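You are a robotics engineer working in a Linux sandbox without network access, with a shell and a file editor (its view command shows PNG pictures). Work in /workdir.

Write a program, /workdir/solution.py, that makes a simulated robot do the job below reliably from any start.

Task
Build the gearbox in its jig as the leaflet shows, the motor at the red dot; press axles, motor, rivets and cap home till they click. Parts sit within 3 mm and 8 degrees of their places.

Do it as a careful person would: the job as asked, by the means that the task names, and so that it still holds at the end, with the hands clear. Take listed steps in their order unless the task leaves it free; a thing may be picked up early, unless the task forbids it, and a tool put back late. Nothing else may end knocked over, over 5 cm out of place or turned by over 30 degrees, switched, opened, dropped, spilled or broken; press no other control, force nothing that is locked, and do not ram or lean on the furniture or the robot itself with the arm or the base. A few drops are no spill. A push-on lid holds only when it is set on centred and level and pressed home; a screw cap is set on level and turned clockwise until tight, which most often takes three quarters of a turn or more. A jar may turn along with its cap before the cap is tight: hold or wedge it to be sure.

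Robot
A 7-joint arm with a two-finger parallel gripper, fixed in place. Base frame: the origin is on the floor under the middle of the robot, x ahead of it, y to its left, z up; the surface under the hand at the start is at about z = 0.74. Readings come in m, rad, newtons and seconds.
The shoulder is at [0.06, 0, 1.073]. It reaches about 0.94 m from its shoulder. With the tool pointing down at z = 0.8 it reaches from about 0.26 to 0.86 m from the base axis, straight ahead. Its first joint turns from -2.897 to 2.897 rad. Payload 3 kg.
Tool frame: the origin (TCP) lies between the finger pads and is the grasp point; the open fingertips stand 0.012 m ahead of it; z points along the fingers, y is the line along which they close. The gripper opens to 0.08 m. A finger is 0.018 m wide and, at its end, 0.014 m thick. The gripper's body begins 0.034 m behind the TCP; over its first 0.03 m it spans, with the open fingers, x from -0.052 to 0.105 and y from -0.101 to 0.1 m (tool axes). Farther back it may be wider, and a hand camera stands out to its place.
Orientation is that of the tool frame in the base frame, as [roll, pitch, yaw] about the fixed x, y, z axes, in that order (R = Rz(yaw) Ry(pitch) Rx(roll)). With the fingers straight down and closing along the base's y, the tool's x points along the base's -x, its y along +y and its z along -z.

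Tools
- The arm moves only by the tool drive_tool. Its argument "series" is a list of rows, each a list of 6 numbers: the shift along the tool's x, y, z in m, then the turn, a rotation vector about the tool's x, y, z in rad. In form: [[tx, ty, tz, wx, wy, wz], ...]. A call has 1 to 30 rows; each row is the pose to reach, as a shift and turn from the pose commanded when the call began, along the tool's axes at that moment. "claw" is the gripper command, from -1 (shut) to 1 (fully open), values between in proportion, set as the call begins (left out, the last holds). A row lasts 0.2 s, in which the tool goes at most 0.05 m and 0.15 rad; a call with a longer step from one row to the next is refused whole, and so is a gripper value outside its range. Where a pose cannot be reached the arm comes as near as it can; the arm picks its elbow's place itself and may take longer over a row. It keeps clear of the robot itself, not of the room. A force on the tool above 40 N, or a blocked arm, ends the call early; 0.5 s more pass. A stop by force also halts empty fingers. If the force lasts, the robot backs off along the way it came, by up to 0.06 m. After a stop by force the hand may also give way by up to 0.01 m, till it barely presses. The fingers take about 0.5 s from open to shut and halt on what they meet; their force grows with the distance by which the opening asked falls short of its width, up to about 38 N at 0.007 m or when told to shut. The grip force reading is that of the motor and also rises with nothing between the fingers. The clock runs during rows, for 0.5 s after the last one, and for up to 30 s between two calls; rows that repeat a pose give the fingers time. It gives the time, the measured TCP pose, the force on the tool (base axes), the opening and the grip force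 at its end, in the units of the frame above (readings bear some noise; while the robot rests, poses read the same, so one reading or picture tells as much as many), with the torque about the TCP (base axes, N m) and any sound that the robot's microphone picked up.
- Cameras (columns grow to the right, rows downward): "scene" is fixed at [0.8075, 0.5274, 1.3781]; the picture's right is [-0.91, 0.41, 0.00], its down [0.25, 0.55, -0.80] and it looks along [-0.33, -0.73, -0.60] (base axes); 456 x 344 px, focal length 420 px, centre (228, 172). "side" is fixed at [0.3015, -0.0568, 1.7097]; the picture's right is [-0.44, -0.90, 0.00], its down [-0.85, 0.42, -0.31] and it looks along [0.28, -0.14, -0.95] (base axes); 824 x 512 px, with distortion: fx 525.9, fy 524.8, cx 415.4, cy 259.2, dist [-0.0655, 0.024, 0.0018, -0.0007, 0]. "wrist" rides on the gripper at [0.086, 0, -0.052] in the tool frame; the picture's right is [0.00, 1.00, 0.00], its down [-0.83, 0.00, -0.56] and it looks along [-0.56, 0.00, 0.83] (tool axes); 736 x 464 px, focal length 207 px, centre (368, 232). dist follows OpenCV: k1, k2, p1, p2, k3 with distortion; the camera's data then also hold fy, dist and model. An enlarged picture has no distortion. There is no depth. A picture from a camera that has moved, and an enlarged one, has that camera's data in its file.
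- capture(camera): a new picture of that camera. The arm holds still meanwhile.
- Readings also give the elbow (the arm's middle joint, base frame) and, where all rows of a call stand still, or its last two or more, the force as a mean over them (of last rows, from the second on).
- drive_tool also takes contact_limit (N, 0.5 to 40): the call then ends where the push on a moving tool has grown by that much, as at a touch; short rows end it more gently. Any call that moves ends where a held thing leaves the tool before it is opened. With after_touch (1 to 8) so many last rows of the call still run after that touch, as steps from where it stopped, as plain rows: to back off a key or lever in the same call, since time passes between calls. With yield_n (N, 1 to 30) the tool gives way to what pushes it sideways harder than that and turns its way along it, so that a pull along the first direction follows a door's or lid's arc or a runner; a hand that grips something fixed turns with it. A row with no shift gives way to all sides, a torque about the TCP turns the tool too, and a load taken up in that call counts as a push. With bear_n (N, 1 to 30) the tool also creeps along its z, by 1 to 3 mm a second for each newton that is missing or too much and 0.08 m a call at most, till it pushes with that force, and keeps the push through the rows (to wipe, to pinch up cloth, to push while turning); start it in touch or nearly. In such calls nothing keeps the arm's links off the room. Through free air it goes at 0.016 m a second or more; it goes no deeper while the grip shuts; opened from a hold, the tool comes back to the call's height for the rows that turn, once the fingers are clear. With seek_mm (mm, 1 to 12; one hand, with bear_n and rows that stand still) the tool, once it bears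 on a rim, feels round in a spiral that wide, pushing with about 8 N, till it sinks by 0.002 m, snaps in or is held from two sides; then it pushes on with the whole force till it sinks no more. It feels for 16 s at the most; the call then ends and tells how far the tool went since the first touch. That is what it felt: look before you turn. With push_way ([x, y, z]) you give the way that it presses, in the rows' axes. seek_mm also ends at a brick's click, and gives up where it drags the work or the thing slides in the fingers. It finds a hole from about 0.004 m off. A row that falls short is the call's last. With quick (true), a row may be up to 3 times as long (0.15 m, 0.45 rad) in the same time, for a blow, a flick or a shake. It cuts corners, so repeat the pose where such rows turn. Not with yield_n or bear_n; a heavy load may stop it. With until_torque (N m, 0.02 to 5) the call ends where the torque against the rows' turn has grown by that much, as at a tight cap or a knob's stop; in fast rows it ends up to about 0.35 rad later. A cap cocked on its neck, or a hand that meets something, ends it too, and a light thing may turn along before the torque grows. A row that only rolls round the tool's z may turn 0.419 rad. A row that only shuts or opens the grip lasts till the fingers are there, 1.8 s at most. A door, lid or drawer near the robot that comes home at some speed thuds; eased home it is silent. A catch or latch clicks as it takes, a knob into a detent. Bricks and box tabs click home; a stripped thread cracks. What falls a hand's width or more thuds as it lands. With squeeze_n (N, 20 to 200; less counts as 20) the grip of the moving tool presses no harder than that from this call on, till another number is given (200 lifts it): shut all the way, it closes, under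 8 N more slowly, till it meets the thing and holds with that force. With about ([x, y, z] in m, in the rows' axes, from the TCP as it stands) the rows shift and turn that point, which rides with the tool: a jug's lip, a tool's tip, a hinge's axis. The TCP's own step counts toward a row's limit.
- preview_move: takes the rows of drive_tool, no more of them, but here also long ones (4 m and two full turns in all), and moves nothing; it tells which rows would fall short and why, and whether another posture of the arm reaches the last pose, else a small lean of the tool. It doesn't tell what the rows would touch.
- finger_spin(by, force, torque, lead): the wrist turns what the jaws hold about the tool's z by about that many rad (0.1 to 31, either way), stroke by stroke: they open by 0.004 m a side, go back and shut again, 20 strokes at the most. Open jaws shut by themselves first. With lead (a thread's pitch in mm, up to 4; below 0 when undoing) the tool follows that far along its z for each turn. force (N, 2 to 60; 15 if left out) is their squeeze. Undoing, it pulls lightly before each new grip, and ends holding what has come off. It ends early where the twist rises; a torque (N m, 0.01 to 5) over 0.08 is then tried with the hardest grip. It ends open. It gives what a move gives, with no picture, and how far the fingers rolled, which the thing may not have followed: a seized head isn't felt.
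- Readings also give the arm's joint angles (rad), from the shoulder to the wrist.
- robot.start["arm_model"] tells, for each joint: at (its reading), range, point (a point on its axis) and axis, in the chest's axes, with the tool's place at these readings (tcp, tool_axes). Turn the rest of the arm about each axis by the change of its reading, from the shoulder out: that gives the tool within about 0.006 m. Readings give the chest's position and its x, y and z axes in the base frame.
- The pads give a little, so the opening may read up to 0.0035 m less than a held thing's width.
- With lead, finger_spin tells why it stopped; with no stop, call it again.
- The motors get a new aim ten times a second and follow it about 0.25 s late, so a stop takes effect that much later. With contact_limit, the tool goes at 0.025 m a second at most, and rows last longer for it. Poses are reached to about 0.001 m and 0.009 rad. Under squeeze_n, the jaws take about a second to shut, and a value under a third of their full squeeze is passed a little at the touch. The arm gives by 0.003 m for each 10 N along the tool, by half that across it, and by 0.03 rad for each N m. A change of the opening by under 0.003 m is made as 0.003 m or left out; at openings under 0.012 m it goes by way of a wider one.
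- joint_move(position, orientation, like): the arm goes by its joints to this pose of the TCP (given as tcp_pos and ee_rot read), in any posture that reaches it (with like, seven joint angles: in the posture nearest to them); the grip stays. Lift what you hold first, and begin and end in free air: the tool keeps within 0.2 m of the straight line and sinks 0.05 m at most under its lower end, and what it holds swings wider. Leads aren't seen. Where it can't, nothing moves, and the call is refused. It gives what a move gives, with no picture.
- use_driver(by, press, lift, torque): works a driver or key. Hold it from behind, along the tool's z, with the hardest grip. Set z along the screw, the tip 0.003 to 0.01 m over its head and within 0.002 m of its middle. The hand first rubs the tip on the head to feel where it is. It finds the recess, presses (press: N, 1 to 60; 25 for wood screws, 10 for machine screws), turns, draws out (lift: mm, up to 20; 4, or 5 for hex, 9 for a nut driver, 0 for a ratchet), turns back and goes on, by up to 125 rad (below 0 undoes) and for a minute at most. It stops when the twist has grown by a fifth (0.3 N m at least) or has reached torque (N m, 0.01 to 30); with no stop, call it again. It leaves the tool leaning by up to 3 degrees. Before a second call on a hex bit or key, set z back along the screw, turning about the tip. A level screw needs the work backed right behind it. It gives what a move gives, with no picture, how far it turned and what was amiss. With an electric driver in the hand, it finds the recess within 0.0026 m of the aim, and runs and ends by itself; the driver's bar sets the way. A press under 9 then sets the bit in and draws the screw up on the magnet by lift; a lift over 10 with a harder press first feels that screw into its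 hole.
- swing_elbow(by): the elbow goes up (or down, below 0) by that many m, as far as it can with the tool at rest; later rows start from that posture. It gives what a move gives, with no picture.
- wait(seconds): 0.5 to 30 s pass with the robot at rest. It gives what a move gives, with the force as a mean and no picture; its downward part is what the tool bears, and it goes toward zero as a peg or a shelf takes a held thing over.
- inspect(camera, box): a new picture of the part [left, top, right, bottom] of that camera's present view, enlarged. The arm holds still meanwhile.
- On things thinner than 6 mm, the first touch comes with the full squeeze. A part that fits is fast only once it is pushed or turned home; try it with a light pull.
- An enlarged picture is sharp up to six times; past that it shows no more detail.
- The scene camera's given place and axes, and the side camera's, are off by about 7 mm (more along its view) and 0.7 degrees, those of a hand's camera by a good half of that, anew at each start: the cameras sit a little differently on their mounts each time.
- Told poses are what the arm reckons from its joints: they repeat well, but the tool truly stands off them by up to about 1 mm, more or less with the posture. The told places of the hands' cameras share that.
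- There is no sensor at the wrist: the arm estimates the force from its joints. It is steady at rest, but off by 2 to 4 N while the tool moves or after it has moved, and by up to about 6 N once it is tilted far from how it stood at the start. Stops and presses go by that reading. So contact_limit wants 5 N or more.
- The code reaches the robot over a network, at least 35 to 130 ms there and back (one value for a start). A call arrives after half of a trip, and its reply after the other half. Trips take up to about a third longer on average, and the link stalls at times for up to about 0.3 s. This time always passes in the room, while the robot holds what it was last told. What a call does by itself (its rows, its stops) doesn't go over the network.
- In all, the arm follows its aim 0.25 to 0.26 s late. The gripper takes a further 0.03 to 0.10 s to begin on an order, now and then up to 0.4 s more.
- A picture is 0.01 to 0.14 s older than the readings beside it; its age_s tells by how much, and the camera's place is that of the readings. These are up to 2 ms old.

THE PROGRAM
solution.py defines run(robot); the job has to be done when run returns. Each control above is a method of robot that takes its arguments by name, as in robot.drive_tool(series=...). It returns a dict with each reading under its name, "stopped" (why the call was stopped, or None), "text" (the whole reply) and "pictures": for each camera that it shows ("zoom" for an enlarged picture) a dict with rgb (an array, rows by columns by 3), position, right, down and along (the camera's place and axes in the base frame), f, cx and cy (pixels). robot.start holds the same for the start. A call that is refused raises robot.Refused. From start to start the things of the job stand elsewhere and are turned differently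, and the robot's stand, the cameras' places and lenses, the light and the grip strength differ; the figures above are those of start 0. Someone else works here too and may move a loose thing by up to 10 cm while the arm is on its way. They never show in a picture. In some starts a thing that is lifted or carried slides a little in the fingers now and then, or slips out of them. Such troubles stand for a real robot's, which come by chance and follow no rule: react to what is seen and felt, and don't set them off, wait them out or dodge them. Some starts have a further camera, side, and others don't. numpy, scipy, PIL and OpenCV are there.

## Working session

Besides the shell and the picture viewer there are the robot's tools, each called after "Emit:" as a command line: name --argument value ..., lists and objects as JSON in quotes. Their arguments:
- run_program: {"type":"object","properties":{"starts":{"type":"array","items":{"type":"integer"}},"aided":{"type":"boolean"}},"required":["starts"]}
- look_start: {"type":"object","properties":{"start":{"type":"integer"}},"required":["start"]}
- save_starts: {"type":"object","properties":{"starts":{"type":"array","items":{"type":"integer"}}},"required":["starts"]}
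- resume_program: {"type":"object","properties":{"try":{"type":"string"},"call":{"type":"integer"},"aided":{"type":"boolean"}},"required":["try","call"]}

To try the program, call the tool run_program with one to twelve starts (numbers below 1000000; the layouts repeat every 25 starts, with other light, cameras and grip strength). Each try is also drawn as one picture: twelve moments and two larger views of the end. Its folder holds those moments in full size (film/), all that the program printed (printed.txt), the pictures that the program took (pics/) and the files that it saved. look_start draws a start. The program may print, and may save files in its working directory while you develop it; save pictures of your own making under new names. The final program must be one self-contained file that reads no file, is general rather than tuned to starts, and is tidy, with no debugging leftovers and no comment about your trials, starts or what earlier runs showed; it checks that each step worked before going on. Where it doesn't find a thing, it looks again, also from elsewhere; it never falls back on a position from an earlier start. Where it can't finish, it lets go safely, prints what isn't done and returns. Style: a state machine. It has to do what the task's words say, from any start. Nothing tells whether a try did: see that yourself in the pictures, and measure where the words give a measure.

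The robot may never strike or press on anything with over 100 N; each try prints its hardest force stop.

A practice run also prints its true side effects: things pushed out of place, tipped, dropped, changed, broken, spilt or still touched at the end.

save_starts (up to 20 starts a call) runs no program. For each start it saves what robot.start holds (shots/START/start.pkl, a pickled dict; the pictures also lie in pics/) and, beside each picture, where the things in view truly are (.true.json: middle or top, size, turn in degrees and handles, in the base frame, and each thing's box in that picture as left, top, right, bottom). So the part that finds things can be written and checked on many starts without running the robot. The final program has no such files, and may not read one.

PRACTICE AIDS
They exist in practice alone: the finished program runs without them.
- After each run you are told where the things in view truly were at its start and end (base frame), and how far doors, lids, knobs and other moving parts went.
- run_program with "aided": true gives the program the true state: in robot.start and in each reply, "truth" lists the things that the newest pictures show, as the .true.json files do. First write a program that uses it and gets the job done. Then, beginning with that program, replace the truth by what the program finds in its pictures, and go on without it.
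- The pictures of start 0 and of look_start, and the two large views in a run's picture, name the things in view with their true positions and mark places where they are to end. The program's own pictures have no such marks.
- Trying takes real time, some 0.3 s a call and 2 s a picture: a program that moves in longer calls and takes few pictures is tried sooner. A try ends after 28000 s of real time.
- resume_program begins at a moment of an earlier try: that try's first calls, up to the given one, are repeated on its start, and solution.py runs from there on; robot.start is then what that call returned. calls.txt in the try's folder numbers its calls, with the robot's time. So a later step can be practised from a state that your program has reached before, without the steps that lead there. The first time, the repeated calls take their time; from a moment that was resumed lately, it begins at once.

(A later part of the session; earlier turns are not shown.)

```bash
cd /workdir && head -c 29000 src/j_job*
```

```text
# ---------------------------------------------------------------- the job

class State(Enum):
    SURVEY = auto()
    SEARCH = auto()
    CHOOSE = auto()
    VERIFY = auto()
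    LOCATE = auto()
    PLAN = auto()
    PICK = auto()
    RAKE = auto()
    SHOVE = auto()
    EMPTY = auto()
    POUR = auto()
    CARRY = auto()
    ALIGN = auto()
    INSERT = auto()
    PRESS = auto()
    WITHDRAW = auto()
    RELEASE = auto()
    CHECK = auto()
    FINISH = auto()
    DONE = auto()


STATIONS = ((-280, -400), (-280, -250), (-280, -100), (-100, -100), (80, -100), (80, -250), (-100, -250),
            (80, -400), (-100, -400))
# The tries to insert a part: how far the measured error is trusted, and a shift in mm toward the camera and across.
RETRIES = ((1, 0, 0), (1, 0, 0), (0.3, 0, 0), (0.7, 0.9, 0), (0.7, -0.9, 0), (0.7, 0, 0.9), (0.7, 0, -0.9))
SWING = 20 * DEG        # how far a long part may tip between the fingers while it is carried
SURE = 0.5              # a part that scores less from afar may be something else
MOST_LOOKS = 24         # for one step of the leaflet
MOST_SEARCHES = 6
MOST_PICKS = 100        # for the whole job


class Job:
    """The state machine. Each state is the method of its name and returns the state that follows."""

    def __init__(self, robot):
        self.robot = robot
        self.arm = Arm(robot)
        self.eyes = Eyes(robot, self.arm)
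        self.bench = None
        self.first_views = []   # of the whole field
        self.views = []         # the latest such
        self.doubted = []       # kinds and places at which a part was not found or could not be taken
        self.mislaid = {}       # for a kind of which a part was dropped or has gone: where it was last
        self.suspects = []      # the steps of the axles of which one was heard to pop out of its snap
        self.step = None
        self.part = None        # the part that is being worked on
        self.aside = False      # whether that part is only in the way
        self.raked = None       # the part that the plate is to draw out of a corner
        self.guided = False     # whether it stands in its guide, short of its seat
        self.move = None
        self.held = None        # the part's pose in the tool while it is held
        self.grip = 0.0         # the opening on it
        self.askew = False      # whether it sits between the fingers in a way that could not be made out
        self.emptying = False   # whether parts are being taken off so that the case can be tipped out
        self.pours = 0          # how often it was to be tipped out
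        self.picks = 0
        self.shift = np.zeros(3)    # of this try from where the goal was measured
        self.error = np.eye(4)  # what makes told poses true at the goal
        self.begin_step(STEPS[0])

    def run(self):
        state = State.SURVEY
        while state is not State.DONE:
            state = self.enter(state)

    def enter(self, state):
        return getattr(self, state.name.lower())()

    def begin_step(self, step):
        self.step = step
        self.tries = Counter()
        self.looked_from = []
        self.arm.clicked = False

    # ------------------------------------------------------------ moving and looking

    def travel(self, T, gap=None, again=True):
        """Goes up, over and down to a pose by the shortest way that has room. Tells whether it arrived."""
        arm, bench = self.arm, self.bench
        if arm.contorted:
            self.straighten()
        relief = bench.overview(self.part if self.held is not None else None)
        load = [BODY, finger_points(0, max(arm.gap, gap or 0) / MM)]
        if self.held is not None:
            swings = (0, -SWING, SWING) if self.part.kind.length else (0,)
            load += [apply(pose(R=rot(EY * swing)) @ self.held, self.part.kind.shape.corners) for swing in swings]
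        load = np.vstack(load)

        def routes():
            if self.held is not None:
                yield [*relief.skim(np.array(arm.path([T], 0.015)), load, bench.floor), T]
            elif min(arm.aim[2, 3], T[2, 3]) > bench.floor + 0.065:
                yield [T]
            for hubs, height in itertools.product(((), (0,), (1,), (0, 1)), (0.09, 0.13, 0.2, 0.28)):
                ends = [moved(P, EZ * max(0.0, bench.floor + height - P[2, 3])) for P in (arm.aim, T)]
                middle = [pose(bench.free_spot() + EZ * height, ends[i][:3, :3]) for i in hubs]
                yield [ends[0], *middle, ends[1], T]

        best = (np.inf,)
        for route in routes():
            poses = np.array(arm.path(route, 0.015))
            tight, wide = relief.clearance(poses, load)
            risk = 8 * (wide < 8 * MM).sum() + 200 * (tight < 0).sum() + 200 * (arm.joints.solve(poses)[1] < 0.03).sum()
            best = min(best, (risk + len(poses), route), key=first)
            if risk == 0:
                break
        stopped = arm.move(*best[1], speed=0.04 if self.held is None else 0.025, rest=2, gap=gap)
        if self.held is not None and self.lost():
            return False
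        if stopped and again:
            self.straighten()
            return self.travel(T, gap, False)
        if stopped:
            bench.failed.append(T)
        return not stopped

    def straighten(self):
        """Takes the arm back to its usual posture, high above the middle of the field."""
        arm, bench = self.arm, self.bench
        bearing = arm.joints.bearing(at(bench.field, -100, -200))
        hub = (arm.joints.shoulder + 0.55 * direction(bearing)) * (1, 1, 0) + (bench.floor + 0.22) * EZ
        risen = nudged(arm.aim, np.r_[0, 0, max(bench.floor + 0.17 - arm.aim[2, 3], 0.03), arm.wrist_bend])
        arm.move(risen, speed=0.02)
        arm.move(pose(hub, arm.aim[:3, :3]))
        arm.unwind(pose(hub, tool_axes(bearing)))

    def rise(self, height):
        return self.arm.move(moved(self.arm.aim, EZ * height), speed=0.012, rest=1)

    def photo(self, points, margin):
        return self.bench.clutter.mark(self.eyes.look(points, margin))

    def scan(self, field, round_):
        """Pictures of the whole field; each round takes them from other places."""
        dx, dy, yaw = ((0, 0, 0), (-60, 50, 25), (-30, -30, -25))[round_ % 3]
        R = tool_axes(heading(field) + (90 + yaw) * DEG)
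        views = []
        for i, (x, y) in enumerate(STATIONS):
            place = at(field, x + dx, y + dy, 200) - R[:, 0] * 0.087
            excess = distance(place[:2], self.arm.joints.shoulder[:2]) - 0.76
            T = pose(place - max(excess, 0.0) * direction(self.arm.joints.bearing(place)), R)
            if self.bench:
                self.travel(T if yaw else self.first_views[i].tool)
            else:
                self.arm.move(T, rest=2)
            views.append(self.eyes.look_down())
        return views

    def take_stock(self, views, levels):
        """Finds the loose parts and the clutter in pictures of the whole field. What is new in them counts most."""
        bench, field = self.bench, self.bench.field
        self.views = views
        bench.loose = [part for part in bench.loose if part.score > SURE]
        missing = bench.missing()
        for kind in filter(missing.get, (CASE, PLATE)):
            met, T = spot_slab(kind, views, field, bench.things())
            if met > 0.35:
                bench.loose.append(Thing(kind, T))
        plate = bench.loose_plate()
        if plate:
            bench.fixtures.setdefault(REST, Thing(REST, flat_pose(*plate.pose[:2, 3], bench.floor, heading(plate.pose))))
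        met, T = spot_pot(views, field)
        if met > 0.4:
            bench.fixtures[POT] = Thing(POT, T)
        stale = [view is not old and distance(view.eye, old.eye) < 25 * MM and view.unchanged(old, bench.floor + 8 * MM)
                 for view, old in zip(views, self.first_views)]
        for least, kinds in ((80, (OUTPUT, GEAR, ROLLER)), (36, (CAP, *SLEEVES, MOTOR)), (26, (RIVET, AXLE))):
            bench.map_clutter(views, least)
            for kind in filter(missing.get, kinds):
                for view, same in zip(views, stale):
                    bench.clutter.mark(view).weight *= 1 - 0.75 * same * (kind in self.mislaid)
                doubted = [place for other, place in self.doubted if other is kind]
                parts = find_parts(kind, missing[kind], views, field, bench.things(), levels, doubted, self.mislaid.get(kind))
                parts = [part for part in parts if bench.carries(part, 10 * MM)]
                bench.loose += parts[:missing[kind]]
                bench.spares[kind] = parts[missing[kind]:][:3]
        bench.map_clutter(views)

    def measure(self):
        """Looks at the part from two sides and corrects its pose. Tells whether it is there."""
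        bench, part = self.bench, self.part
        views = []
        for T in sorted(bench.look_poses(part, self.eyes, self.looked_from), key=lambda T: distance(T, self.arm.aim)):
            self.travel(T)
            views.append(self.photo(part.middle, 1.3 * part.kind.radius + 0.01))
        if not views:
            return False
        if bench.built and bench.on_jig(part):
            error, _ = bench.register(views, bench.jig)
            for view in views:
                view.pose = error @ view.pose
        if part.kind.length:
            solids = [thing.solid for thing in bench.things(part)]
            T, _ = fit_pose(views, part.kind, part.pose, (5, 5, 3, 1, 1, 4), (4, 2.5, 1.5), solids)
            T, score = fit_pose(views, part.kind, T, (2, 2, 2, 3, 3, 2), (1.5, 1, 0.6, 0.4, 0.25), solids)
        else:
            score, T = identify(part.kind, part.middle, views, bench.things(part), bench.floor, part.pose)
        found = Thing(part.kind, T, score)
        if score < self.least_score(found) or not bench.carries(found, 4 * MM, part):
            self.looked_from += [view.eye for view in views]
            return False
        part.pose, part.score = moved(T, EZ * max(bench.floor - np.vstack(found.blocks)[:, 2].min(), 0.0)), 1.0
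        return True

    def least_score(self, found):
        """How well the part must match to be believed: less where it is known to be, more where edges mimic it."""
        if found.kind is AXLE and self.bench.clutter.near(found.middle):
            return 0.7
        if self.part.score == 1 and distance(found.middle, self.part.middle) < 4 * MM:
            return 0.33
        return {MOTOR: 0.42, AXLE: 0.57}.get(found.kind, 0.5) - 0.03 * max(self.tries["search"] - 3, 0)

    def give_up_place(self):
        """Forgets where the part was thought to be. Tells whether the latest search has another place for it."""
        bench, part = self.bench, self.part
        self.doubted.append((part.kind, part.middle))
        bench.loose.remove(part)
        if not bench.spares.get(part.kind):
            return False
        bench.loose.append(bench.spares[part.kind].pop(0))
        bench.map_clutter(self.views)
        return True

    def may_empty(self):
        """Whether the case may be emptied: only while it is open, and not again and again."""
        kinds = {step.kind for step in self.bench.built}
        return CASE in kinds and PLATE not in kinds and self.pours < 3

    def may_lie_in_case(self, kind):
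        """Whether a part was mislaid so near the case that it may hide in it; an axle bounces far."""
        return kind in self.mislaid and (kind is AXLE or distance(self.mislaid[kind][:2], self.bench.jig.middle[:2]) < 0.12)

    def close_up(self, fixture, points):
        """A close picture of some points on the jig or the board; also measures the error of told poses there."""
        views = [self.photo(np.vstack(fixture.blocks), 3 * MM), self.photo(points, 8 * MM)]
        self.error, _ = self.bench.register(views, fixture)
        return views[1]

    def find_in_hand(self, view):
        """Measures how the part sits between the fingers, where it may have slid or swung. Tells how well it matches."""
        kind, T, axes = self.part.kind, view.tool @ self.held, frame_along(-EZ, view.tool[:3, 0])

        def fitted(kind, start, widths, spread=(0.6, 0.3, 1.5, 0.7, 4, 0.7)):
            found, met = fit_pose([view], kind, start, spread, widths, axes=axes)
            return found, met - 0.004 * max(np.linalg.norm(rotvec(found @ inv(T))) / DEG - 3, 0)

        stayed = fitted(kind, T, (1.2, 0.8, 0.5, 0.35, 0.25, 0.15), (0.4, 0.3, 1.5, 0.5, 1, 0.5))
        pads, plain = pose(at(view.tool, z=6)), replace(kind, toothed=None, pitch=0)
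        swings = (0, 8, -8, 16, -16, 24, -24, 32, -32) if stayed[1] < 0.7 else (0,)
        starts = [moved(pads @ pose(R=rot(axes[:, 1] * swing * DEG)) @ inv(pads) @ T, -EZ * depth * MM)
                  for swing in swings for depth in (-7.5, -5, -2.5, 0, 2.5, 5, 8)]
        rough = sorted((fitted(plain, start, (1.2, 0.8, 0.5)) for start in starts), key=second)
        slid = max((fitted(kind, start, (0.6, 0.35, 0.25, 0.15)) for start, _ in rough[-3:]), key=second)
        found, met = slid if slid[1] > stayed[1] + 0.08 else stayed
        if met > 0.3:
            self.held = inv(view.tool) @ found
        return met

    def in_hand(self):
        """The present hold, as the only way to take the part."""
        self.part.pose = self.arm.aim @ self.held
        return [[Grasp(0.0, self.arm.aim, self.part.pose, self.move.width)]]

    def lower(self, tool, enough):
        """Lowers the tool to a pose, or to so far above it, easing the part past a rim. Tells whether it got there."""
        arm = self.arm
        for _ in range(4):
            arm.creep(tool, 7, 1.2 * MM)
            short = arm.pose[2, 3] - tool[2, 3]
            if short < enough:
                return True
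            if self.lost() or arm.blocked or arm.press(9, min(short, 2.5 * MM)) < min(short - 0.7 * MM, 1.5 * MM):
                break
        return False

    def set_down(self):
        """Lowers what is held onto a free spot till it touches, and lets go."""
        arm = self.arm
        spot = pose(self.bench.free_spot(self.part), tool_axes(yaw_and_lean(arm.aim)[0]))
        self.travel(moved(spot, 0.07 * EZ))
        arm.creep(moved(arm.aim, EZ * (spot[2, 3] + 13 * MM - arm.aim[2, 3])), 7, 1.5 * MM)
        self.part.pose = arm.pose @ self.held
        arm.grip(self.grip + OPENING * MM)
        self.held = None
        self.rise(50 * MM)

    def offset_from_seat(self):
        """The part's distance from its seat sideways and upward (mm), and its turn from it (degrees)."""
        kind, seat = self.part.kind, self.bench.seat(self.step)
        shift = (self.part.middle - at(seat, z=kind.height / 2)) / MM
        turn = min(angle_between(T[:3, 2], self.part.pose[:3, 2]) if kind.round else
                   np.linalg.norm(rotvec(inv(T) @ self.part.pose)) for T in alike_poses(kind, seat, 1))
        return math.hypot(*shift[:2]), shift[2], turn / DEG

    def judge(self):
        """Decides from the part's measured pose what it needs next."""
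        self.guided = False
        if self.aside or self.part.kind is not self.step.kind:
            return State.PLAN
        across, above, turn = self.offset_from_seat()
        if across > 2.5 or turn > 10 or above > self.step.entry - 0.5:
            return State.PLAN
        if above < -4 and self.part.kind in SLEEVES:
            self.bench.undo(next(step for step in STEPS if step.kind is GEAR and step.seat[0] == self.step.seat[0]))
            return State.CHOOSE
        fast = self.arm.clicked or not self.step.clicks or self.tries["press"] >= (2 if above < 0.7 else 5)
        if fast and above < (2.0 if self.arm.clicked else 1.3) and turn < 5:
            self.part.pose = self.bench.seat(self.step)
            self.bench.loose.remove(self.part)
            self.bench.built[self.step] = self.part
            if self.suspects[:1] == [self.step]:
                self.suspects = [] if self.arm.clicked else self.suspects[1:]
            return State.CHOOSE
        self.tries["short"] += 1
        self.guided = self.tries["home"] < 2 * self.tries["seat"] + 2
        return State.EMPTY if self.tries["short"] > 7 and self.may_empty() else State.PLAN

    def lost(self):
        return self.arm.gap < max(self.arm.asked + 0.6 * MM, self.grip - 3 * MM)

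    # ------------------------------------------------------------ the states

    def survey(self):
        """Finds the bench and how the camera sits on the hand, then every part."""
        arm, eyes = self.arm, self.eyes
        views = [View(picture) for picture in self.robot.start["pictures"].values()]
        for turn in (0, -50, 100, -150, 200):
            if turn:
                centre = pose(arm.joints.shoulder)
                arm.move(centre @ flat_pose(0, 0, 0, turn * DEG) @ inv(centre) @ arm.aim, rest=1)
                views = [View(self.robot.capture(camera=name)["pictures"][name]) for name in ("wrist", "scene")]
            score, rough = max((spot_board([view], flat_pose(0, 0, TABLE, 0), (-1000, 1000), (-1000, 1000), 10, 5)
                                for view in views), key=first)
            if score > 1.1:
                break
        else:
            return State.FINISH
        views = self.scan(rough, self.tries["survey"])
        fingers = []
        for gap in (0.016, 0.07):
            arm.move(pose(at(rough, -150, -330, 90), arm.aim[:3, :3]), gap=gap, rest=3)
            fingers.append(eyes.look_at_fingers())
        eyes.fit_place(fingers)
        for view in views:
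            eyes.correct(view)
        _, rough = spot_board(views, rough, (-260, 260), (-200, 200), 3, 2)
        board = Thing(BOARD, fit_pose(views, BOARD, rough, (5, 5, 3, 0.01, 0.01, 2), (4, 2.5, 1.5))[0])
        met = eyes.fit_turn(views, [board], (2, 1.2, 0.8, 0.5))
        eyes.balance(views, board)
        jig_met, T = spot_slab(JIG, views, board.pose, [board])
        if min(met, jig_met) < 0.45:
            self.tries["survey"] += 1
            return State.SURVEY if self.tries["survey"] < 3 else State.FINISH
        jig = Thing(JIG, T)
        eyes.fit_place(fingers)
        eyes.fit_turn(views, [board, jig], (1, 0.6, 0.4, 0.3))
        self.bench = Bench(arm.joints, board, jig)
        self.bench.loose = [Thing(AXLE, board.pose @ pose(np.r_[place, HOLDERS[AXLE][1]] * MM)) for place in AXLE_CUPS]
        self.first_views = views
        self.take_stock(views, (5, 11, 17, 25))
        return State.CHOOSE

    def search(self):
        """Looks over the whole field again."""
        self.tries["search"] += 1
        if self.tries["search"] == 3 and self.may_lie_in_case(self.step.kind) and self.may_empty():
            return State.EMPTY
        if self.tries["search"] > MOST_SEARCHES:
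            return State.FINISH
        views = self.scan(self.bench.field, self.tries["search"] - 1)
        self.bench.follow_board(views)
        self.take_stock(views, (2, 7, 12, 18, 25, 33, 41, 50))
        return State.CHOOSE

    def choose(self):
        """Takes the next part of the leaflet in turn, after whatever else lies on the jig.

        Before the case and before the plate it makes sure of every part, so that none is an unknown obstacle.
        Before the plate it also fetches what lies in a corner, as the plate may be needed to rake that out.
        """
        bench = self.bench
        if self.emptying:
            return State.EMPTY
        if self.suspects and self.suspects[0] in bench.built:
            bench.undo(self.suspects[0])
        step = next((step for step in STEPS if step not in bench.built), None)
        if step is None:
            return State.FINISH
        if step is not self.step:
            self.begin_step(step)
        stocktaking = step.kind in (CASE, PLATE)
        unsure = [part for part in bench.loose if part.score < SURE and stocktaking]
        in_the_way = [part for part in bench.loose if part.kind is not step.kind and bench.on_jig(part)
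                      and not (bench.built and self.tries[part] >= 2)]
        parts = [part for part in bench.loose if part.kind is step.kind]
        if step.kind is PLATE:
            in_the_way += [part for part in bench.loose if part.kind is not PLATE and self.tries[part] < 3 and bench.cornered(part)]
        self.aside, self.raked = bool(in_the_way), None
        if unsure:
            self.part = min(unsure, key=lambda part: distance(part.middle, self.arm.aim[:3, 3]))
            return State.VERIFY
        if stocktaking and bench.missing() and self.tries["search"] < 2:
            return State.SEARCH
        if in_the_way:
            self.part = min(in_the_way, key=lambda part: self.tries[part] - part.middle[2])
        elif parts:
            self.part = min(parts, key=lambda part: self.tries[part] + distance(part.middle, bench.seat(step)[:3, 3]))
        return State.LOCATE if in_the_way or parts else State.SEARCH

    def verify(self):
        """Looks closely at what may or may not be a part."""
        if not self.measure():
            self.give_up_place()
        return State.CHOOSE

    def locate(self):
        """Measures the part's pose before it is taken."""
        self.tries["look"] += 1
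        if self.tries["look"] > MOST_LOOKS:
            return State.FINISH
        if self.tries[self.part] < 4 and self.measure():
            return self.judge()
        if self.part.score > SURE:
            self.mislaid[self.part.kind] = self.part.middle
        return State.CHOOSE if self.give_up_place() else State.SEARCH

    def plan(self):
        """Chooses a grasp and where to bring the part with it.

        Where there is none, a neighbour has to make way: the part's, or that of the plate which might rake it out.
        Failing that, the part is pushed into the open.
        """
        bench = self.bench
        self.part = part = self.raked or self.part
        self.move = self.guided and bench.plan_push(part, self.step) or \
            bench.plan(part, None if self.aside else self.step, self.tries)
        self.raked = part if self.move and self.move.goal.name in ("rake", "turn") else None
        if self.raked:
            self.tries[part] += 0.5
            self.part, self.aside = bench.loose_plate(), True
        if self.move:
            return State.PICK
        self.tries[part] += 1
        if bench.on_jig(part) and not part.kind.length and self.may_empty():
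            return State.LOCATE if self.tries[part] < 2 else State.EMPTY
        near, plate = bench.neighbours(part), bench.loose_plate()
        if plate and not part.kind.length:
            near += bench.neighbours(plate)
        near = [other for other in near if self.tries[other] < self.tries[part]]
        if near:
            self.part, self.aside = near[0], True
            return State.LOCATE
        self.move = None if bench.on_jig(part) else bench.plan_shove(part)
        return State.SHOVE if self.move else State.CHOOSE

    def pick(self):
        """Checks the part's place from just above it, goes down gently and takes it."""
        arm, part, move = self.arm, self.part, self.move
        kind = part.kind
        self.picks += 1
        if self.picks > MOST_PICKS:
            return State.FINISH
        clear = max(25 * MM, apply(move.part, kind.shape.corners)[:, 2].max() + 25 * MM - move.tool[2, 3])
        if not self.travel(moved(move.tool, EZ * clear), (move.width + OPENING) * MM):
            self.tries[part] += 1
            return State.LOCATE
        view = self.photo(apply(move.part, kind.shape.corners), 5 * MM)
        T, met = fit_pose([view], kind, move.part, (1.2, 1.2, 0.4, 0.3, 0.3, 1), (2, 1.2, 0.8, 0.5, 0.35, 0.25),
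                          [thing.solid for thing in self.bench.things(part)])
        if met < 0.3 or distance(T[:3, 3], move.part[:3, 3]) > 5.5 * MM:
            self.tries[part] += 1
            self.bench.failed.append(move.tool)
            return State.LOCATE
        tool = T @ inv(move.part) @ move.tool
        arm.move(moved(tool, EZ * (clear - 10 * MM)), speed=0.01)
        if arm.creep(tool, step=2 * MM) and arm.pose[2, 3] - tool[2, 3] > 1.5 * MM:
            self.rise(clear)
            self.tries[part] += 1
            self.bench.failed.append(tool)
            return State.LOCATE
        if lies_thin(kind, T):
            arm.press(6, 2.5 * MM)
        arm.clicked = arm.popped = False
        by_its_point = kind is RIVET and abs(tool[:3, 1] @ T[:3, 2]) > 0.8
        arm.grip(move.width * MM)
        arm.grip(0.0 if move.rough else max(move.width - (2 if by_its_point else 9), 0) * MM)
        self.bench.spares.clear()
        self.held = moved(inv(tool) @ T, (inv(arm.pose) @ tool)[:3, 3] * (1, 0, 1))
        self.grip = arm.gap
        if self.lost() or not move.rough and abs(arm.gap / MM - move.width + 0.7) > 2.5:
            self.tries[part] += 1
            self.held = None
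            arm.grip((move.width + OPENING) * MM)
            self.rise(clear)
            return State.LOCATE
        self.tries[move.goal.name] += 1
        self.tries["insert"] = 0
        self.error = np.eye(4)
        if move.goal.name == "home":
            move.spot = moved(arm.aim @ self.held, EZ * (move.spot[2, 3] - T[2, 3]))
            return State.INSERT
        self.rise(35 * MM)
        return State.CARRY

    def rake(self):
        """Draws a part out of its corner with the plate, which then goes back to where it lay."""
        arm, move = self.arm, self.move
        arm.creep(moved(arm.aim, (move.end - move.spot)[:3, 3]), 10, 3 * MM)
        way = unit((move.end - move.spot)[:3, 3])
        gone = (self.error @ arm.pose @ self.held - move.spot)[:3, 3] @ way
        self.raked.pose = moved(self.raked.pose, way * max(gone - 20 * MM, 0.0))
        arm.creep(moved(arm.aim, (EZ - way) * 8 * MM), 10, 3 * MM)
        self.rise(40 * MM)
        home = plain_goal("aside", move.part)
        self.move = replace(move, goal=home, spot=home.seat, end=None)
        self.error = np.eye(4)
        return State.CARRY

    def shove(self):
        """Pushes a part away from what keeps the fingers from it; where it comes to lie has to be seen."""
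        arm, part, move = self.arm, self.part, self.move
        if not self.travel(moved(move.tool, 35 * MM * EZ), 0.0):
            return State.CHOOSE
        arm.creep(move.tool, 6, 1.5 * MM)
        arm.creep(moved(arm.aim, (move.end - move.tool)[:3, 3]), 10, 2 * MM)
        self.rise(35 * MM)
        self.mislaid[part.kind] = part.middle
        self.bench.loose.remove(part)
        return State.SEARCH

    def empty(self):
        """Empties the case, as a part seems to lie in it where the fingers cannot get at it.

        What lifts off is laid aside, one part at a time; then the case is taken out to be tipped.
        """
        bench = self.bench
        top = bench.topmost()
        self.emptying = bool(top)
        if top:
            self.begin_step(top)
            self.part, self.aside = bench.built[top], True
            bench.undo(top)
            return State.LOCATE
        self.pours += 1
        self.move = bench.plan_pour(bench.built[STEPS[0]])
        if not self.move:
            return State.CHOOSE
        self.begin_step(STEPS[0])
        self.part, self.aside = bench.built.pop(self.step), False
        bench.loose = [self.part] + [part for part in bench.loose if not bench.on_jig(part)]
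        return State.PICK

    def pour(self):
        """Gives the part time to fall out of the tipped case, which then goes back into the jig."""
        arm, seat = self.arm, self.bench.seat(self.step)
        arm.follow([moved(arm.aim, EZ * lift * MM) for lift in (12, 0, 12, 0, 0, 0, 0)])
        self.mislaid.update(dict.fromkeys(self.bench.missing(), self.move.goal.seat[:3, 3]))
        self.move = replace(self.move, goal=guided_goal("seat", CASE, seat, self.step.entry, (0,), 0.0), spot=seat)
        return State.CARRY

    def above_goal(self, height):
        """The tool's pose with the part so far above where it begins to be guided."""
        move = self.move
        top = max(move.goal.entry - move.lift(self.part.kind), 0.0) if move.goal.entry else 0.0
        return inv(self.error) @ moved(move.spot, EZ * (top + height)) @ inv(self.held)

    def dropped(self):
        """Forgets a part that has slipped; if it has caught between the fingers again, it is put down first."""
        arm, part = self.arm, self.part
        part.pose = arm.pose @ self.held
        if arm.gap > arm.asked + 0.6 * MM:
            self.set_down()
        else:
            self.rise(30 * MM)
        self.held = None
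        self.mislaid[part.kind] = part.middle
        self.bench.loose.remove(part)
        return State.SEARCH

    def carry(self):
        """Brings the part above its goal."""
        goal = self.move.goal
        height = 35 if self.part.kind.length and goal.name != "pour" else 10
        arrived = not self.lost() and self.travel(self.above_goal(height * MM))
        if self.lost():
            return self.dropped()
        if not arr
```

```bash
cd /workdir && tail -c +28900 src/j_job*
```

```text
above_goal(height * MM))
        if self.lost():
            return self.dropped()
        if not arrived:
            return State.WITHDRAW
        if goal.name == "pour":
            return State.POUR
        return State.ALIGN if goal.entry or goal.name == "rake" else State.INSERT

    def align(self):
        """Measures the part in the hand and the goal under it, and brings the one over the other."""
        arm, bench, part, goal = self.arm, self.bench, self.part, self.move.goal
        before = self.held
        part.pose = arm.pose @ before
        points = np.vstack([*part.blocks, moved(goal.seat, EZ * goal.entry)[:3, 3]])
        met = self.find_in_hand(self.close_up(bench.jig if goal.name == "seat" else bench.board, points))
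        self.askew = met < (0.45 if part.kind is MOTOR else 0.57) and self.tries["askew"] < 2
        if self.askew:
            self.tries["askew"] += 1
            return State.WITHDRAW
        if np.linalg.norm(rotvec(self.held @ inv(before))) > 4 * DEG:
            self.tries["insert"] += 1
            move = self.tries["insert"] < len(RETRIES) and bench.plan_onward(part, self.in_hand(), goal)
            self.move = move or self.move
            return State.CARRY if move else State.WITHDRAW
        trust, toward, across = RETRIES[self.tries["insert"]]
        self.error = nudged(np.eye(4), trust * np.r_[self.error[:3, 3], rotvec(self.error)])
        self.shift = frame_along(-EZ, arm.aim[:3, 0]) @ (toward, across, 0) * MM
        arm.move(moved(self.above_goal(3 * MM), self.shift), speed=0.004, rest=1)
        return State.INSERT

    def insert(self):
        """Lowers the part gently into its goal."""
        arm, move, goal = self.arm, self.move, self.move.goal
        tool = inv(self.error) @ move.spot @ inv(self.held)
        lift = move.lift(self.part.kind)
        clicks = goal.name in ("seat", "home") and self.step.clicks
        if not goal.entry:
            arm.creep(tool, 7, 1.2 * MM)
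            return State.RAKE if goal.name == "rake" else State.RELEASE
        tool = moved(tool, self.shift * (goal.name != "home"))
        arrived = self.lower(tool, max(goal.entry - lift - 3 * MM if clicks else 0.0, 1.2 * MM))
        if self.lost():
            return self.dropped()
        if goal.name == "home" or arrived:
            upright = tilt_of(tool @ UPSIDE_DOWN) < 15 * DEG and lift < 0.5 * MM
            return State.PRESS if clicks and (upright or goal.name == "home") else State.RELEASE
        self.tries["insert"] += 1
        if arm.blocked or self.tries["insert"] >= len(RETRIES):
            self.bench.failed.append(tool)
            return State.WITHDRAW
        arm.move(moved(arm.aim, EZ * max(self.above_goal(4 * MM)[2, 3] - arm.aim[2, 3], 3 * MM)), speed=0.004, rest=2)
        return State.ALIGN

    def press(self):
        """Presses the held part home till it clicks; gently, an axle that is down already, or the fingers slide on it."""
        self.tries["press"] += 1
        short = self.arm.pose[2, 3] - (inv(self.error) @ self.move.spot @ inv(self.held))[2, 3]
        if self.part.kind is AXLE and self.move.goal.name == "home" and short < 0.7 * MM:
            self.arm.press(18, 1.2 * MM)
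        else:
            self.arm.press(32, short + 3 * MM)
        return State.RELEASE

    def withdraw(self):
        """Takes a part that will not go in to a holder or a free spot, to begin with it anew."""
        bench, part, name = self.bench, self.part, self.move.goal.name
        self.rise(20 * MM)
        ways, goals = self.in_hand(), []
        if name == "seat" and part.kind in HOLDERS and not self.askew:
            goals += bench.holder_goals(part, 0.0)
        if name != "aside":
            goals.append(bench.aside_goal(part, 5.0))
        self.move, self.error, self.raked, self.askew, self.tries["insert"] = None, np.eye(4), None, False, 0
        for goal in goals:
            self.move = bench.plan_onward(part, ways, goal, self.move)
        if self.move:
            return State.CARRY
        self.set_down()
        return State.LOCATE

    def release(self):
        """Opens a little, or more where something is wedged between the fingers, and backs off upward."""
        arm, bench, part, goal = self.arm, self.bench, self.part, self.move.goal
        part.pose = self.error @ arm.pose @ self.held
        arm.grip(self.move.width * MM + (OPENING - 2) * MM)
        if arm.gap > arm.asked + 1.5 * MM:
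            arm.grip(arm.gap + 4 * MM)
        self.held = None
        self.rise(max(25 * MM, np.vstack(part.blocks)[:, 2].max() + 25 * MM - arm.aim[2, 3]))
        if self.raked:
            self.part, self.raked, self.aside = self.raked, None, self.raked.kind is not self.step.kind
            return State.LOCATE
        if goal.name not in ("seat", "home"):
            if goal.entry:
                part.pose = moved(part.pose, -EZ * self.move.lift(part.kind))
            return State.CHOOSE if self.aside else State.LOCATE
        return State.CHECK

    def check(self):
        """Looks whether the part sits where the leaflet shows it, and heeds a snap that was heard to come undone."""
        bench, part, step = self.bench, self.part, self.step
        kind, seat = part.kind, bench.seat(step)
        above = np.clip(self.offset_from_seat()[1], 0, step.entry) * MM
        view = self.close_up(bench.jig, np.vstack([apply(seat, kind.shape.corners), part.middle]))
        view.pose = self.error @ view.pose
        solids = [thing.solid for thing in bench.things(part)]
        spread = (0.6, 0.6, 1, 0.5, 0.5, 0.5) if kind.length else (0.2, 0.2, 1.5, 1, 1, 1)
        T, met = max((fit_pose([view], kind, moved(seat, EZ * lift), spread, (1, 0.6, 0.4, 0.25), solids)
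                      for lift in np.arange(0, above + 1.5 * MM, 2.5 * MM)), key=second)
        if met > 0.4:
            part.pose = T
        following = self.judge() if met > 0.6 else State.LOCATE
        if self.arm.popped and (step.clicks or not self.arm.clicked):
            axles = [other for other in bench.built if other.kind is AXLE and other is not step]
            if kind is PLATE:
                for axle in axles:
                    bench.undo(axle)
            else:
                self.suspects = sorted(axles, key=lambda axle: abs(axle.seat[0] - step.seat[0]))[:3]
            following = State.CHOOSE
        self.arm.popped = False
        return following

    def finish(self):
        """Takes the hand clear and tells what is not done."""
        left = [step.kind.name for step in STEPS if not self.bench or step not in self.bench.built]
        if self.held is not None:
            self.set_down()
        if self.bench:
            self.travel(pose(self.bench.free_spot() + 0.22 * EZ, tool_axes(yaw_and_lean(self.arm.aim)[0])))
        print("Not built in: " + ", ".join(left) if left else "The gearbox is built.")
        return State.DONE


def run(robot):
    Job(robot).run()
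```

```bash
cd /workdir && cat src/h_find.py
```

```text
# ---------------------------------------------------------------- finding large things

FIELD = (-560, 360), (-520, 260)        # the part of the bench that is searched, in mm from where the board first lay


def grid(T, xs, ys, cell, z=0.0):
    """Points over a rectangle that is given in mm in the frame T."""
    x, y = np.meshgrid(np.arange(*xs, cell), np.arange(*ys, cell))
    return apply(T, np.dstack([x, y, 0 * x + z]) * MM)


def shares(views, masks, points):
    """In what share of the views that show them the points lie in the masks."""
    total, count = 0.0, 0.01
    for view, mask in zip(views, masks):
        pixels = view.project(points)
        shown = view.holds(pixels)
        total, count = total + shown * sample(mask.astype(np.float32), pixels), count + shown
    return (total / count).astype(np.float32)


def best_rectangle(inside, around, halves, cell, step):
    """Where a rectangle best fills one map and is framed by another: score, row and column, angle."""
    reach = int((math.hypot(*halves) + 30) / cell)
    x, y = np.meshgrid(*[np.arange(-reach, reach + 1) * cell] * 2)
    best = (-np.inf,)
    for angle in np.arange(0, 180, step) * DEG:
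        outside = np.maximum(np.abs(x * math.cos(angle) + y * math.sin(angle)) - halves[0],
                             np.abs(y * math.cos(angle) - x * math.sin(angle)) - halves[1])
        score = sum(cv2.filter2D(values, -1, (kernel / kernel.sum()).astype(np.float32), borderType=cv2.BORDER_CONSTANT)
                    for values, kernel in ((inside, outside < 0), (around, (outside > 0) & (outside < 20))))
        best = max(best, (float(score.max()), np.unravel_index(score.argmax(), score.shape), angle))
    return best


def spot_board(views, frame, xs, ys, cell, step):
    """The beige board on its green mat, with its y pointing away from the robot: a score up to 2 and a pose."""
    points = grid(frame, xs, ys, cell, 4)
    colours = [chroma(view.rgb) for view in views]
    beige = shares(views, [(r > -0.03) & (r < 0.3) & (b > -0.5) & (b < -0.12) & (v > 60) for r, b, v in colours], points)
    mat = shares(views, [(r < -0.45) & (b > -0.35) & (b < 0.15) for r, b, _ in colours], points)
    score, index, angle = best_rectangle(1.2 * beige, 0.8 * (mat - beige), (155, 85), cell, step)
    x, y, _ = points[index]
    angle += heading(frame)
    return score, flat_pose(x, y, TABLE, angle + math.pi * (np.cross(direction(angle), (x, y, 0))[2] < 0))


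def spot_slab(kind, views, field, others):
    """The jig, the case or the plate: the share of its edges that were met, and its pose."""
    level, rise = {JIG: (8, 0), CASE: (8, 0), PLATE: (12, 9)}[kind]
    points = grid(field, *FIELD, 3, level)
    inside = shares(views, [evidence(view, kind.shape.colours[0], others).clip(0) for view in views], points)
    _, index, angle = best_rectangle(inside, -inside, kind.shape.corners.max(0)[:2] / MM, 3, 4)
    fits = []
    for turn in (0, math.pi):
        T = flat_pose(*points[index][:2], field[2, 3] + rise * MM, heading(field) + angle + turn)
        T, _ = fit_pose(views, kind, T, (6, 6, 6, 0.01, 0.01, 5), (4, 2.5, 1.5))
        lean = 0.01 if kind is JIG else 3
        T, met = fit_pose(views, kind, T, (2, 2, 2, lean, lean, 2), (1.5, 1, 0.6, 0.4))
        dot = shares(views, [view.mask("red") for view in views], at(T, *RED_DOT)[None, None]).item() if kind is JIG else 0
        fits.append((met + dot, met, T))
    return max(fits, key=first)[1:]


def spot_pot(views, field):
    """The grease pot, found by its lid: the share of its edges that were met, and its pose."""
    points = grid(field, *FIELD, 3, POT.height)
    lid = cv2.GaussianBlur(shares(views, [view.mask("yellow") for view in views], points), (0, 0), 4)
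    T = pose(points[np.unravel_index(lid.argmax(), lid.shape)] - EZ * POT.height * MM)
    return fit_pose(views, POT, T, (5, 5, 0.01, 0.01, 0.01, 0.01), (4, 2.5, 1.5, 1))[::-1]


class Clutter:
    """How high everything stands that is not of the kit: the wall, the leaflet, jars and other jigs."""
    CELL = 4

    def __init__(self, views, field, things, least, earlier=None):
        """What is narrower than least (mm) and not known is left out: it may be a part.

        Where the views don't reach, an earlier map holds on.
        """
        self.field = field
        points = grid(field, *FIELD, self.CELL)
        y = apply(inv(field), points)[..., 1] / MM
        blocks = [block for thing in things for block in thing.blocks]
        mats = [cv2.medianBlur(view.mask("mat"), 3) for view in views]
        ground = [mat + view.covered(blocks, 4) > 0 for mat, view in zip(mats, views)]
        seen = cv2.erode(np.uint8(shares(views, [np.ones_like(mat) for mat in mats], points) > 0.5), disc(4))
        last_seen = np.maximum.accumulate(seen * np.arange(len(seen))[:, None])
        free = np.take_along_axis(shares(views, ground, points), last_seen, 0)
        blocked = cv2.morphologyEx(np.uint8(free < 0.15), cv2.MORPH_OPEN, disc(2))
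        blocked *= cv2.dilate(cv2.morphologyEx(blocked, cv2.MORPH_OPEN, disc(least / self.CELL / 2)), disc(6))
        heights = blocked * 120.0
        for z in range(114, 0, -6):
            heights[(blocked > 0) & (shares(views, ground, points + EZ * z * MM) > 0.15)] = z
        whole = cv2.morphologyEx(blocked, cv2.MORPH_CLOSE, disc(3))
        broad = cv2.dilate(cv2.morphologyEx(whole, cv2.MORPH_OPEN, disc(11)), disc(6)) * blocked
        leaning = np.cumsum(broad * (y > -100), axis=0) * self.CELL / math.tan(LEAFLET_LEAN)
        heights = np.where(broad, np.where(y > 85, np.minimum(leaning + 4, 400), 20), heights)
        outline = np.zeros_like(blocked)
        fill_hull(outline, np.argwhere(cv2.erode(np.uint8(shares(views, mats, points) > 0.6), disc(2)))[:, ::-1])
        nearest = ndimage.distance_transform_edt(1 - outline, return_distances=False, return_indices=True)
        rows, columns = np.indices(outline.shape) - nearest
        wall = broad * (columns > np.maximum(0.5 * np.abs(rows), 1))
        heights[cv2.morphologyEx(wall, cv2.MORPH_OPEN, disc(3)) > 0] = 400
        self.heights = np.float32(np.where(seen, heights * MM, earlier.heights) if earlier else heights * MM)

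    def cells(self, points):
        return (apply(inv(self.field), points)[..., :2] / MM - (FIELD[0][0], FIELD[1][0])) / self.CELL

    def at(self, points):
        cells = self.cells(points).astype(np.float32)
        return cv2.remap(self.heights, cells[..., 0], cells[..., 1], cv2.INTER_NEAREST, borderMode=cv2.BORDER_REPLICATE)

    def near(self, point):
        return self.at(point + circle(12)[None] * 12 * MM).any()

    def mark(self, view):
        """Tells a view which of its pixels show clutter, where a part is unlikely."""
        pixels = np.dstack(np.meshgrid(*[np.arange(1.5, size, 4) for size in view.size]))
        hit = sum(self.at(view.on_level(pixels, self.field[2, 3] + z)) > z for z in np.arange(0, 50, 8) * MM)
        view.weight = 1 - 0.65 * np.float32(cv2.resize(cv2.dilate(np.uint8(hit), disc(2)), view.size) > 0)
        return view


# ---------------------------------------------------------------- finding small parts

PATCH = 96


def evidence(view, colours, others, centre=None):
    """1 where a view shows the colours and -1 where not; 0 where other things explain either."""
    blocks = [pair for thing in others for pair in zip(thing.blocks, thing.kind.shape.colours)]
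    blocks.sort(key=lambda pair: pair[0][:, 2].max())
    alike = view.covered([block for block, _ in blocks], 2, [bool(set(shown) & set(colours)) for _, shown in blocks])
    before = [block for block, _ in blocks if centre is not None and block[:, 2].max() > centre[2] - 3 * MM
              and np.linalg.norm((block - view.eye)[:, :2], axis=1).min() < distance(centre[:2], view.eye[:2])]
    hand = view.covered([apply(T, block) for shape, T in view.hand if shape is FINGER for block in shape.blocks], 2)
    mask = view.thin[0] if "thin" in colours else view.mask(*colours)
    shown = mask * ~alike
    if "thin" in colours:
        mask = np.maximum(mask, view.thin[1])
        shown = np.maximum(shown, view.thin[1] * (1 - view.mask("dark")) * ~view.outlined(others, 1.3 * MM))
    return (shown * view.weight - (1 - mask) * ~view.covered(before)) * ~hand


class Patch:
    """A small square of a view round a place, in which poses of a part are scored by its colours and edges."""

    def __init__(self, view, kind, centre, reach, others):
        self.view, self.kind, self.centre = view, kind, centre
        self.cell = (2 * (kind.radius + reach) + 6 * MM) / PATCH
        self.scale = (centre - view.eye) @ view.pose[:3, 2] / (view.f * self.cell)
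        self.origin = view.project(centre) - PATCH / 2 / self.scale
        self.paints = sorted(set(kind.shape.colours) - {MIRROR}) + [MIRROR]
        layers = []
        for colours in self.paints[:-1]:
            shown = self.cut(evidence(view, colours, others, centre))
            layers += [shown, np.maximum(shown, 0)]
        level = np.log(self.cut(view.light, cv2.BORDER_REPLICATE) + 0.004)
        dx, dy = (cv2.Sobel(level, -1, *order) / 8 for order in ((1, 0), (0, 1)))
        power = (dx ** 2 + dy ** 2).sum(2)
        weight = 1 / (power + 0.002 + 4 * np.percentile(power, 30))
        layers += [cv2.GaussianBlur(part.sum(2) * weight, (0, 0), 0.8) for part in (dx ** 2 - dy ** 2, 2 * dx * dy)]
        self.layers = np.array(layers, np.float32)
        self.spectra = fft.rfft2(self.layers)

    def cut(self, image, border=cv2.BORDER_CONSTANT):
        if self.scale < 0.7:
            image = cv2.blur(image, (2 * int(0.5 / self.scale) + 1,) * 2)
        warp = np.column_stack([np.eye(2), -self.origin]) * self.scale
        return cv2.warpAffine(image, warp, (PATCH, PATCH), borderMode=border)

    def pixels(self, points):
        return (self.view.project(points) - self.origin) * self.scale

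    def kernels(self, T):
        shape = self.kind.shape
        drawn = np.zeros((PATCH, PATCH), np.uint8)
        blocks = [(apply(T, block), colours) for block, colours in zip(shape.blocks, shape.colours)]
        for block, colours in sorted(blocks, key=lambda b: -distance(b[0].mean(0), self.view.eye)):
            fill_hull(drawn, self.pixels(block), 1 + self.paints.index(colours))
        if self.kind.glint and abs(T[2, 2]) < 0.75:
            x, half, *ends = self.kind.glint
            streak = [at(pose(T[:3, 3], frame_along(T[:3, 2], EZ)), x, side * half, z) for side in SIDES for z in ends]
            fill_hull(drawn, self.pixels(streak), 1 + self.paints.index(shape.colours[0]))
        weights = np.array([(drawn == i).sum() for i in range(1, len(self.paints))]) ** 0.5
        kernels = []
        for i, weight in enumerate(weights):
            inside = (drawn == i + 1).astype(np.uint8)
            rim = (cv2.dilate(inside, disc(3 * MM / self.cell)) - inside) * (drawn != len(self.paints))
            share = weight / max(weights.sum(), 1)
            kernels += [inside * share / max(inside.sum(), 1), rim * -0.8 * share / max(rim.sum(), 1)]
        _, pixels, normals = seen_edges(self.view, shape, T, hand=False)
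        cells = np.round((pixels - self.origin) * self.scale).astype(int).clip(0, PATCH - 1) @ (1, PATCH)
        for part in (normals[:, 0] ** 2 - normals[:, 1] ** 2, 2 * normals[:, 0] * normals[:, 1]):
            kernels.append(np.bincount(cells, part, PATCH ** 2).reshape(PATCH, PATCH) / (len(cells) + 1))
        return np.array(kernels, np.float32)

    def colour_score(self, T):
        return float((self.kernels(T) * self.layers)[:-2].sum())

    def shifts(self, points):
        """For places of the part's middle, the indices into what scores() gives."""
        return np.round(self.pixels(points) - PATCH / 2).astype(int) % PATCH @ (1, PATCH)

    def scores(self, T):
        return fft.irfft2((self.spectra * fft.rfft2(self.kernels(T)).conj()).sum(0), (PATCH, PATCH)).ravel()


def attitudes(kind, leaning):
    """Turns in which a part may rest, each with a penalty for being unusual."""
    for tilt in np.arange(0, 91 if kind.flips or kind.shelf and not leaning else 181, 15 if kind is AXLE else 22.5 if leaning else 90):
        count = max(round((48 if kind is AXLE else 16 if tilt != 90 else 24) * math.sin(tilt * DEG)), 1 if kind.round else 12)
        rolls = (0, 30, 90, 150) if leaning and not kind.round and 0 < tilt < 180 else (0,)
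        for turn, roll in itertools.product(np.arange(count) * 2 * math.pi / count, rolls):
            if turn < math.pi or not (kind.flips and tilt == 90):
                yield rot(EZ * turn) @ rot(EY * tilt * DEG) @ rot(EZ * roll * DEG), 0.04 * ((tilt % 90 != 0) + (roll != 0) + (tilt > 100))


def about_middle(kind, middle, R):
    return pose(middle - R[:, 2] * kind.height / 2 * MM, R)


def neighbours(kind, T):
    """Poses near to one, which a fit may have taken for it."""
    middle, axes = at(T, z=kind.height / 2), frame_along(T[:3, 2], -EZ)
    for side, axis in itertools.product(SIDES, axes.T):
        yield moved(T, side * axis * 2.5 * MM)
    turns = [axes[:, 0] * 15, axes[:, 1] * 20] + [axes[:, 2] * roll for roll in (18, 40, 80) if not kind.round]
    for side, turn in itertools.product(SIDES, turns):
        yield about_middle(kind, middle, rot(side * turn * DEG) @ T[:3, :3])


def identify(kind, centre, views, others, floor, expected=None, close=True):
    """How a small part rests near a place: a score up to 1, and its pose."""
    reach = 12 * MM + 0.4 * kind.radius if close else 6 * MM + 0.7 * kind.radius
    others = [thing for thing in others if thing.kind.length or thing.kind is BOARD or thing.kind is JIG
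              or distance(thing.middle, centre) < 0.1]
    patches = [Patch(view, kind, centre, reach, others) for view in views]
    steps = np.arange(-reach, reach, patches[0].cell * 1.5)
    places = centre + np.stack(np.meshgrid(steps, steps, steps), -1).reshape(-1, 3)
    places = places[np.linalg.norm(places - centre, axis=1) < reach]
    shifts = [patch.shifts(places) for patch in patches]
    guesses = []
    for R, penalty in attitudes(kind, close):
        T = about_middle(kind, centre, R)
        score = sum(patch.scores(T)[index] for patch, index in zip(patches, shifts)) / len(patches) - penalty
        score -= places[:, 2] < centre[2] + floor - apply(T, kind.shape.corners)[:, 2].min() - 3 * MM
        guesses.append((score.max(), about_middle(kind, places[score.argmax()], R)))
    guesses.sort(key=lambda guess: -guess[0])
    if not close:
        return guesses[0][0] / 1.6, guesses[0][1]
    starts = [] if expected is None else [expected]
    for _, T in guesses:
        if all(angle_between(T[:3, 2], other[:3, 2]) > 20 * DEG or other is expected for other in starts):
            starts.append(T)
    solids = [thing.solid for thing in others]

    def fitted(T, lean=12.0, bonus=0.0):
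        streak = int(kind is AXLE and abs(T[2, 2]) < 0.75)
        spread = np.array((2, 2, 2, lean, lean, 12)) / (1 + streak)
        T, met = fit_pose(views, kind, T, spread, (1.2, 0.8, 0.5, 0.35, 0.25)[streak:], solids)
        by_edges, by_colours = (0.35, 0.65) if streak else (0.75, 0) if kind is AXLE else (0.6, 0.4)
        return by_edges * met + by_colours * np.mean([patch.colour_score(T) for patch in patches]) + bonus, T

    best, before = max(map(fitted, starts[:4]), key=first), 0.0
    if best[0] < 0.75:
        best = max(best, *map(fitted, starts[4:10]), key=first)
    while max(before + 0.015, 0.3) < best[0] < 0.75:
        before, best = best[0], max(best, *map(fitted, neighbours(kind, best[1])), key=first)
    plumb = settled(kind, best[1], 15)
    if kind is AXLE and abs(best[1][2, 2]) < 0.6:
        level = about_middle(kind, at(plumb, z=kind.height / 2), frame_along(plumb[:3, 2] * (1, 1, 0)))
        return max(best, fitted(level, 0.01, 0.07), key=first)
    return max(best, fitted(plumb, 0.01, 0.02), key=first) if abs(plumb[2, 2]) > 0.9999 else best


def likely_places(kind, views, field, others, levels, count):
    """The places where the views agree best on a part's colours."""
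    colours = kind.shape.colours[0]
    masks = [evidence(view, colours, others).clip(0) for view in views]
    pinions = [evidence(view, kind.shape.colours[-1], others).clip(0) for view in views if kind is MOTOR]
    size = {AXLE: 1.5, GEAR: 12, OUTPUT: 12}.get(kind, 0.3 * min(kind.width, kind.height))
    maps = []
    for z in levels:
        share = shares(views, masks, grid(field, *FIELD, 1.5, z))
        score = cv2.GaussianBlur(share ** 2, (0, 0), size / 1.5) - 0.8 * cv2.GaussianBlur(share, (0, 0), kind.radius / MM)
        if pinions:
            brass = shares(views, pinions, grid(field, *FIELD, 1.5, z))
            score = np.maximum(score, cv2.GaussianBlur(brass ** 2, (0, 0), 1.5) - cv2.GaussianBlur(brass, (0, 0), 8))
        maps.append(score)
    best, level = np.max(maps, 0), np.argmax(maps, 0)
    for _ in range(count):
        row, column = np.unravel_index(best.argmax(), best.shape)
        if best[row, column] < 0.05:
            return
        yield at(field, FIELD[0][0] + 1.5 * column, FIELD[1][0] + 1.5 * row, levels[level[row, column]])
        cv2.circle(best, (int(column), int(row)), round(kind.radius / MM / 1.5) + 1, 0, -1)


def nearest_views(views, point, count):
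    shown = [view for view in views if view.holds(view.project(point), 15)]
    return sorted(shown, key=lambda view: distance(view.eye, point))[:count]


def find_parts(kind, count, views, field, others, levels, doubted, last_seen=None):
    """The likeliest parts of a small kind in views of the whole field, best first.

    Doubted places count for less, and so do those far from where a mislaid part was last seen.
    """
    found = []
    for place in likely_places(kind, views, field, others, levels, 2 * count + 8):
        near = nearest_views(views, place, 3)
        if near:
            score, T = identify(kind, place, near, others, field[2, 3], close=False)
            middle = at(T, z=kind.height / 2)
            doubts = (len(near) < 2) + sum(distance(middle, other) < kind.radius + 4 * MM for other in doubted)
            covered = any(other.kind.width and other.hides(middle[None], middle + EZ)[0] for other in others)
            axis = apply(T, np.outer(np.linspace(0, kind.height * MM, 7), EZ))[None]
            weight = np.mean([sample(view.weight, view.project(axis)) for view in near])
            if last_seen is not None:
                weight *= 0.6 + 0.4 * math.exp(-(distance(middle[:2], last_seen[:2]) / 0.1) ** 2)
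            if score > 0.15 and not covered:
                found.append(Thing(kind, T, min(score, 0.99) * weight * 0.55 ** doubts))
    chosen = []
    for part in sorted(found, key=lambda part: -part.score):
        if all(distance(part.middle, other.middle) > 1.1 * kind.radius for other in chosen):
            chosen.append(part)
    return chosen
```

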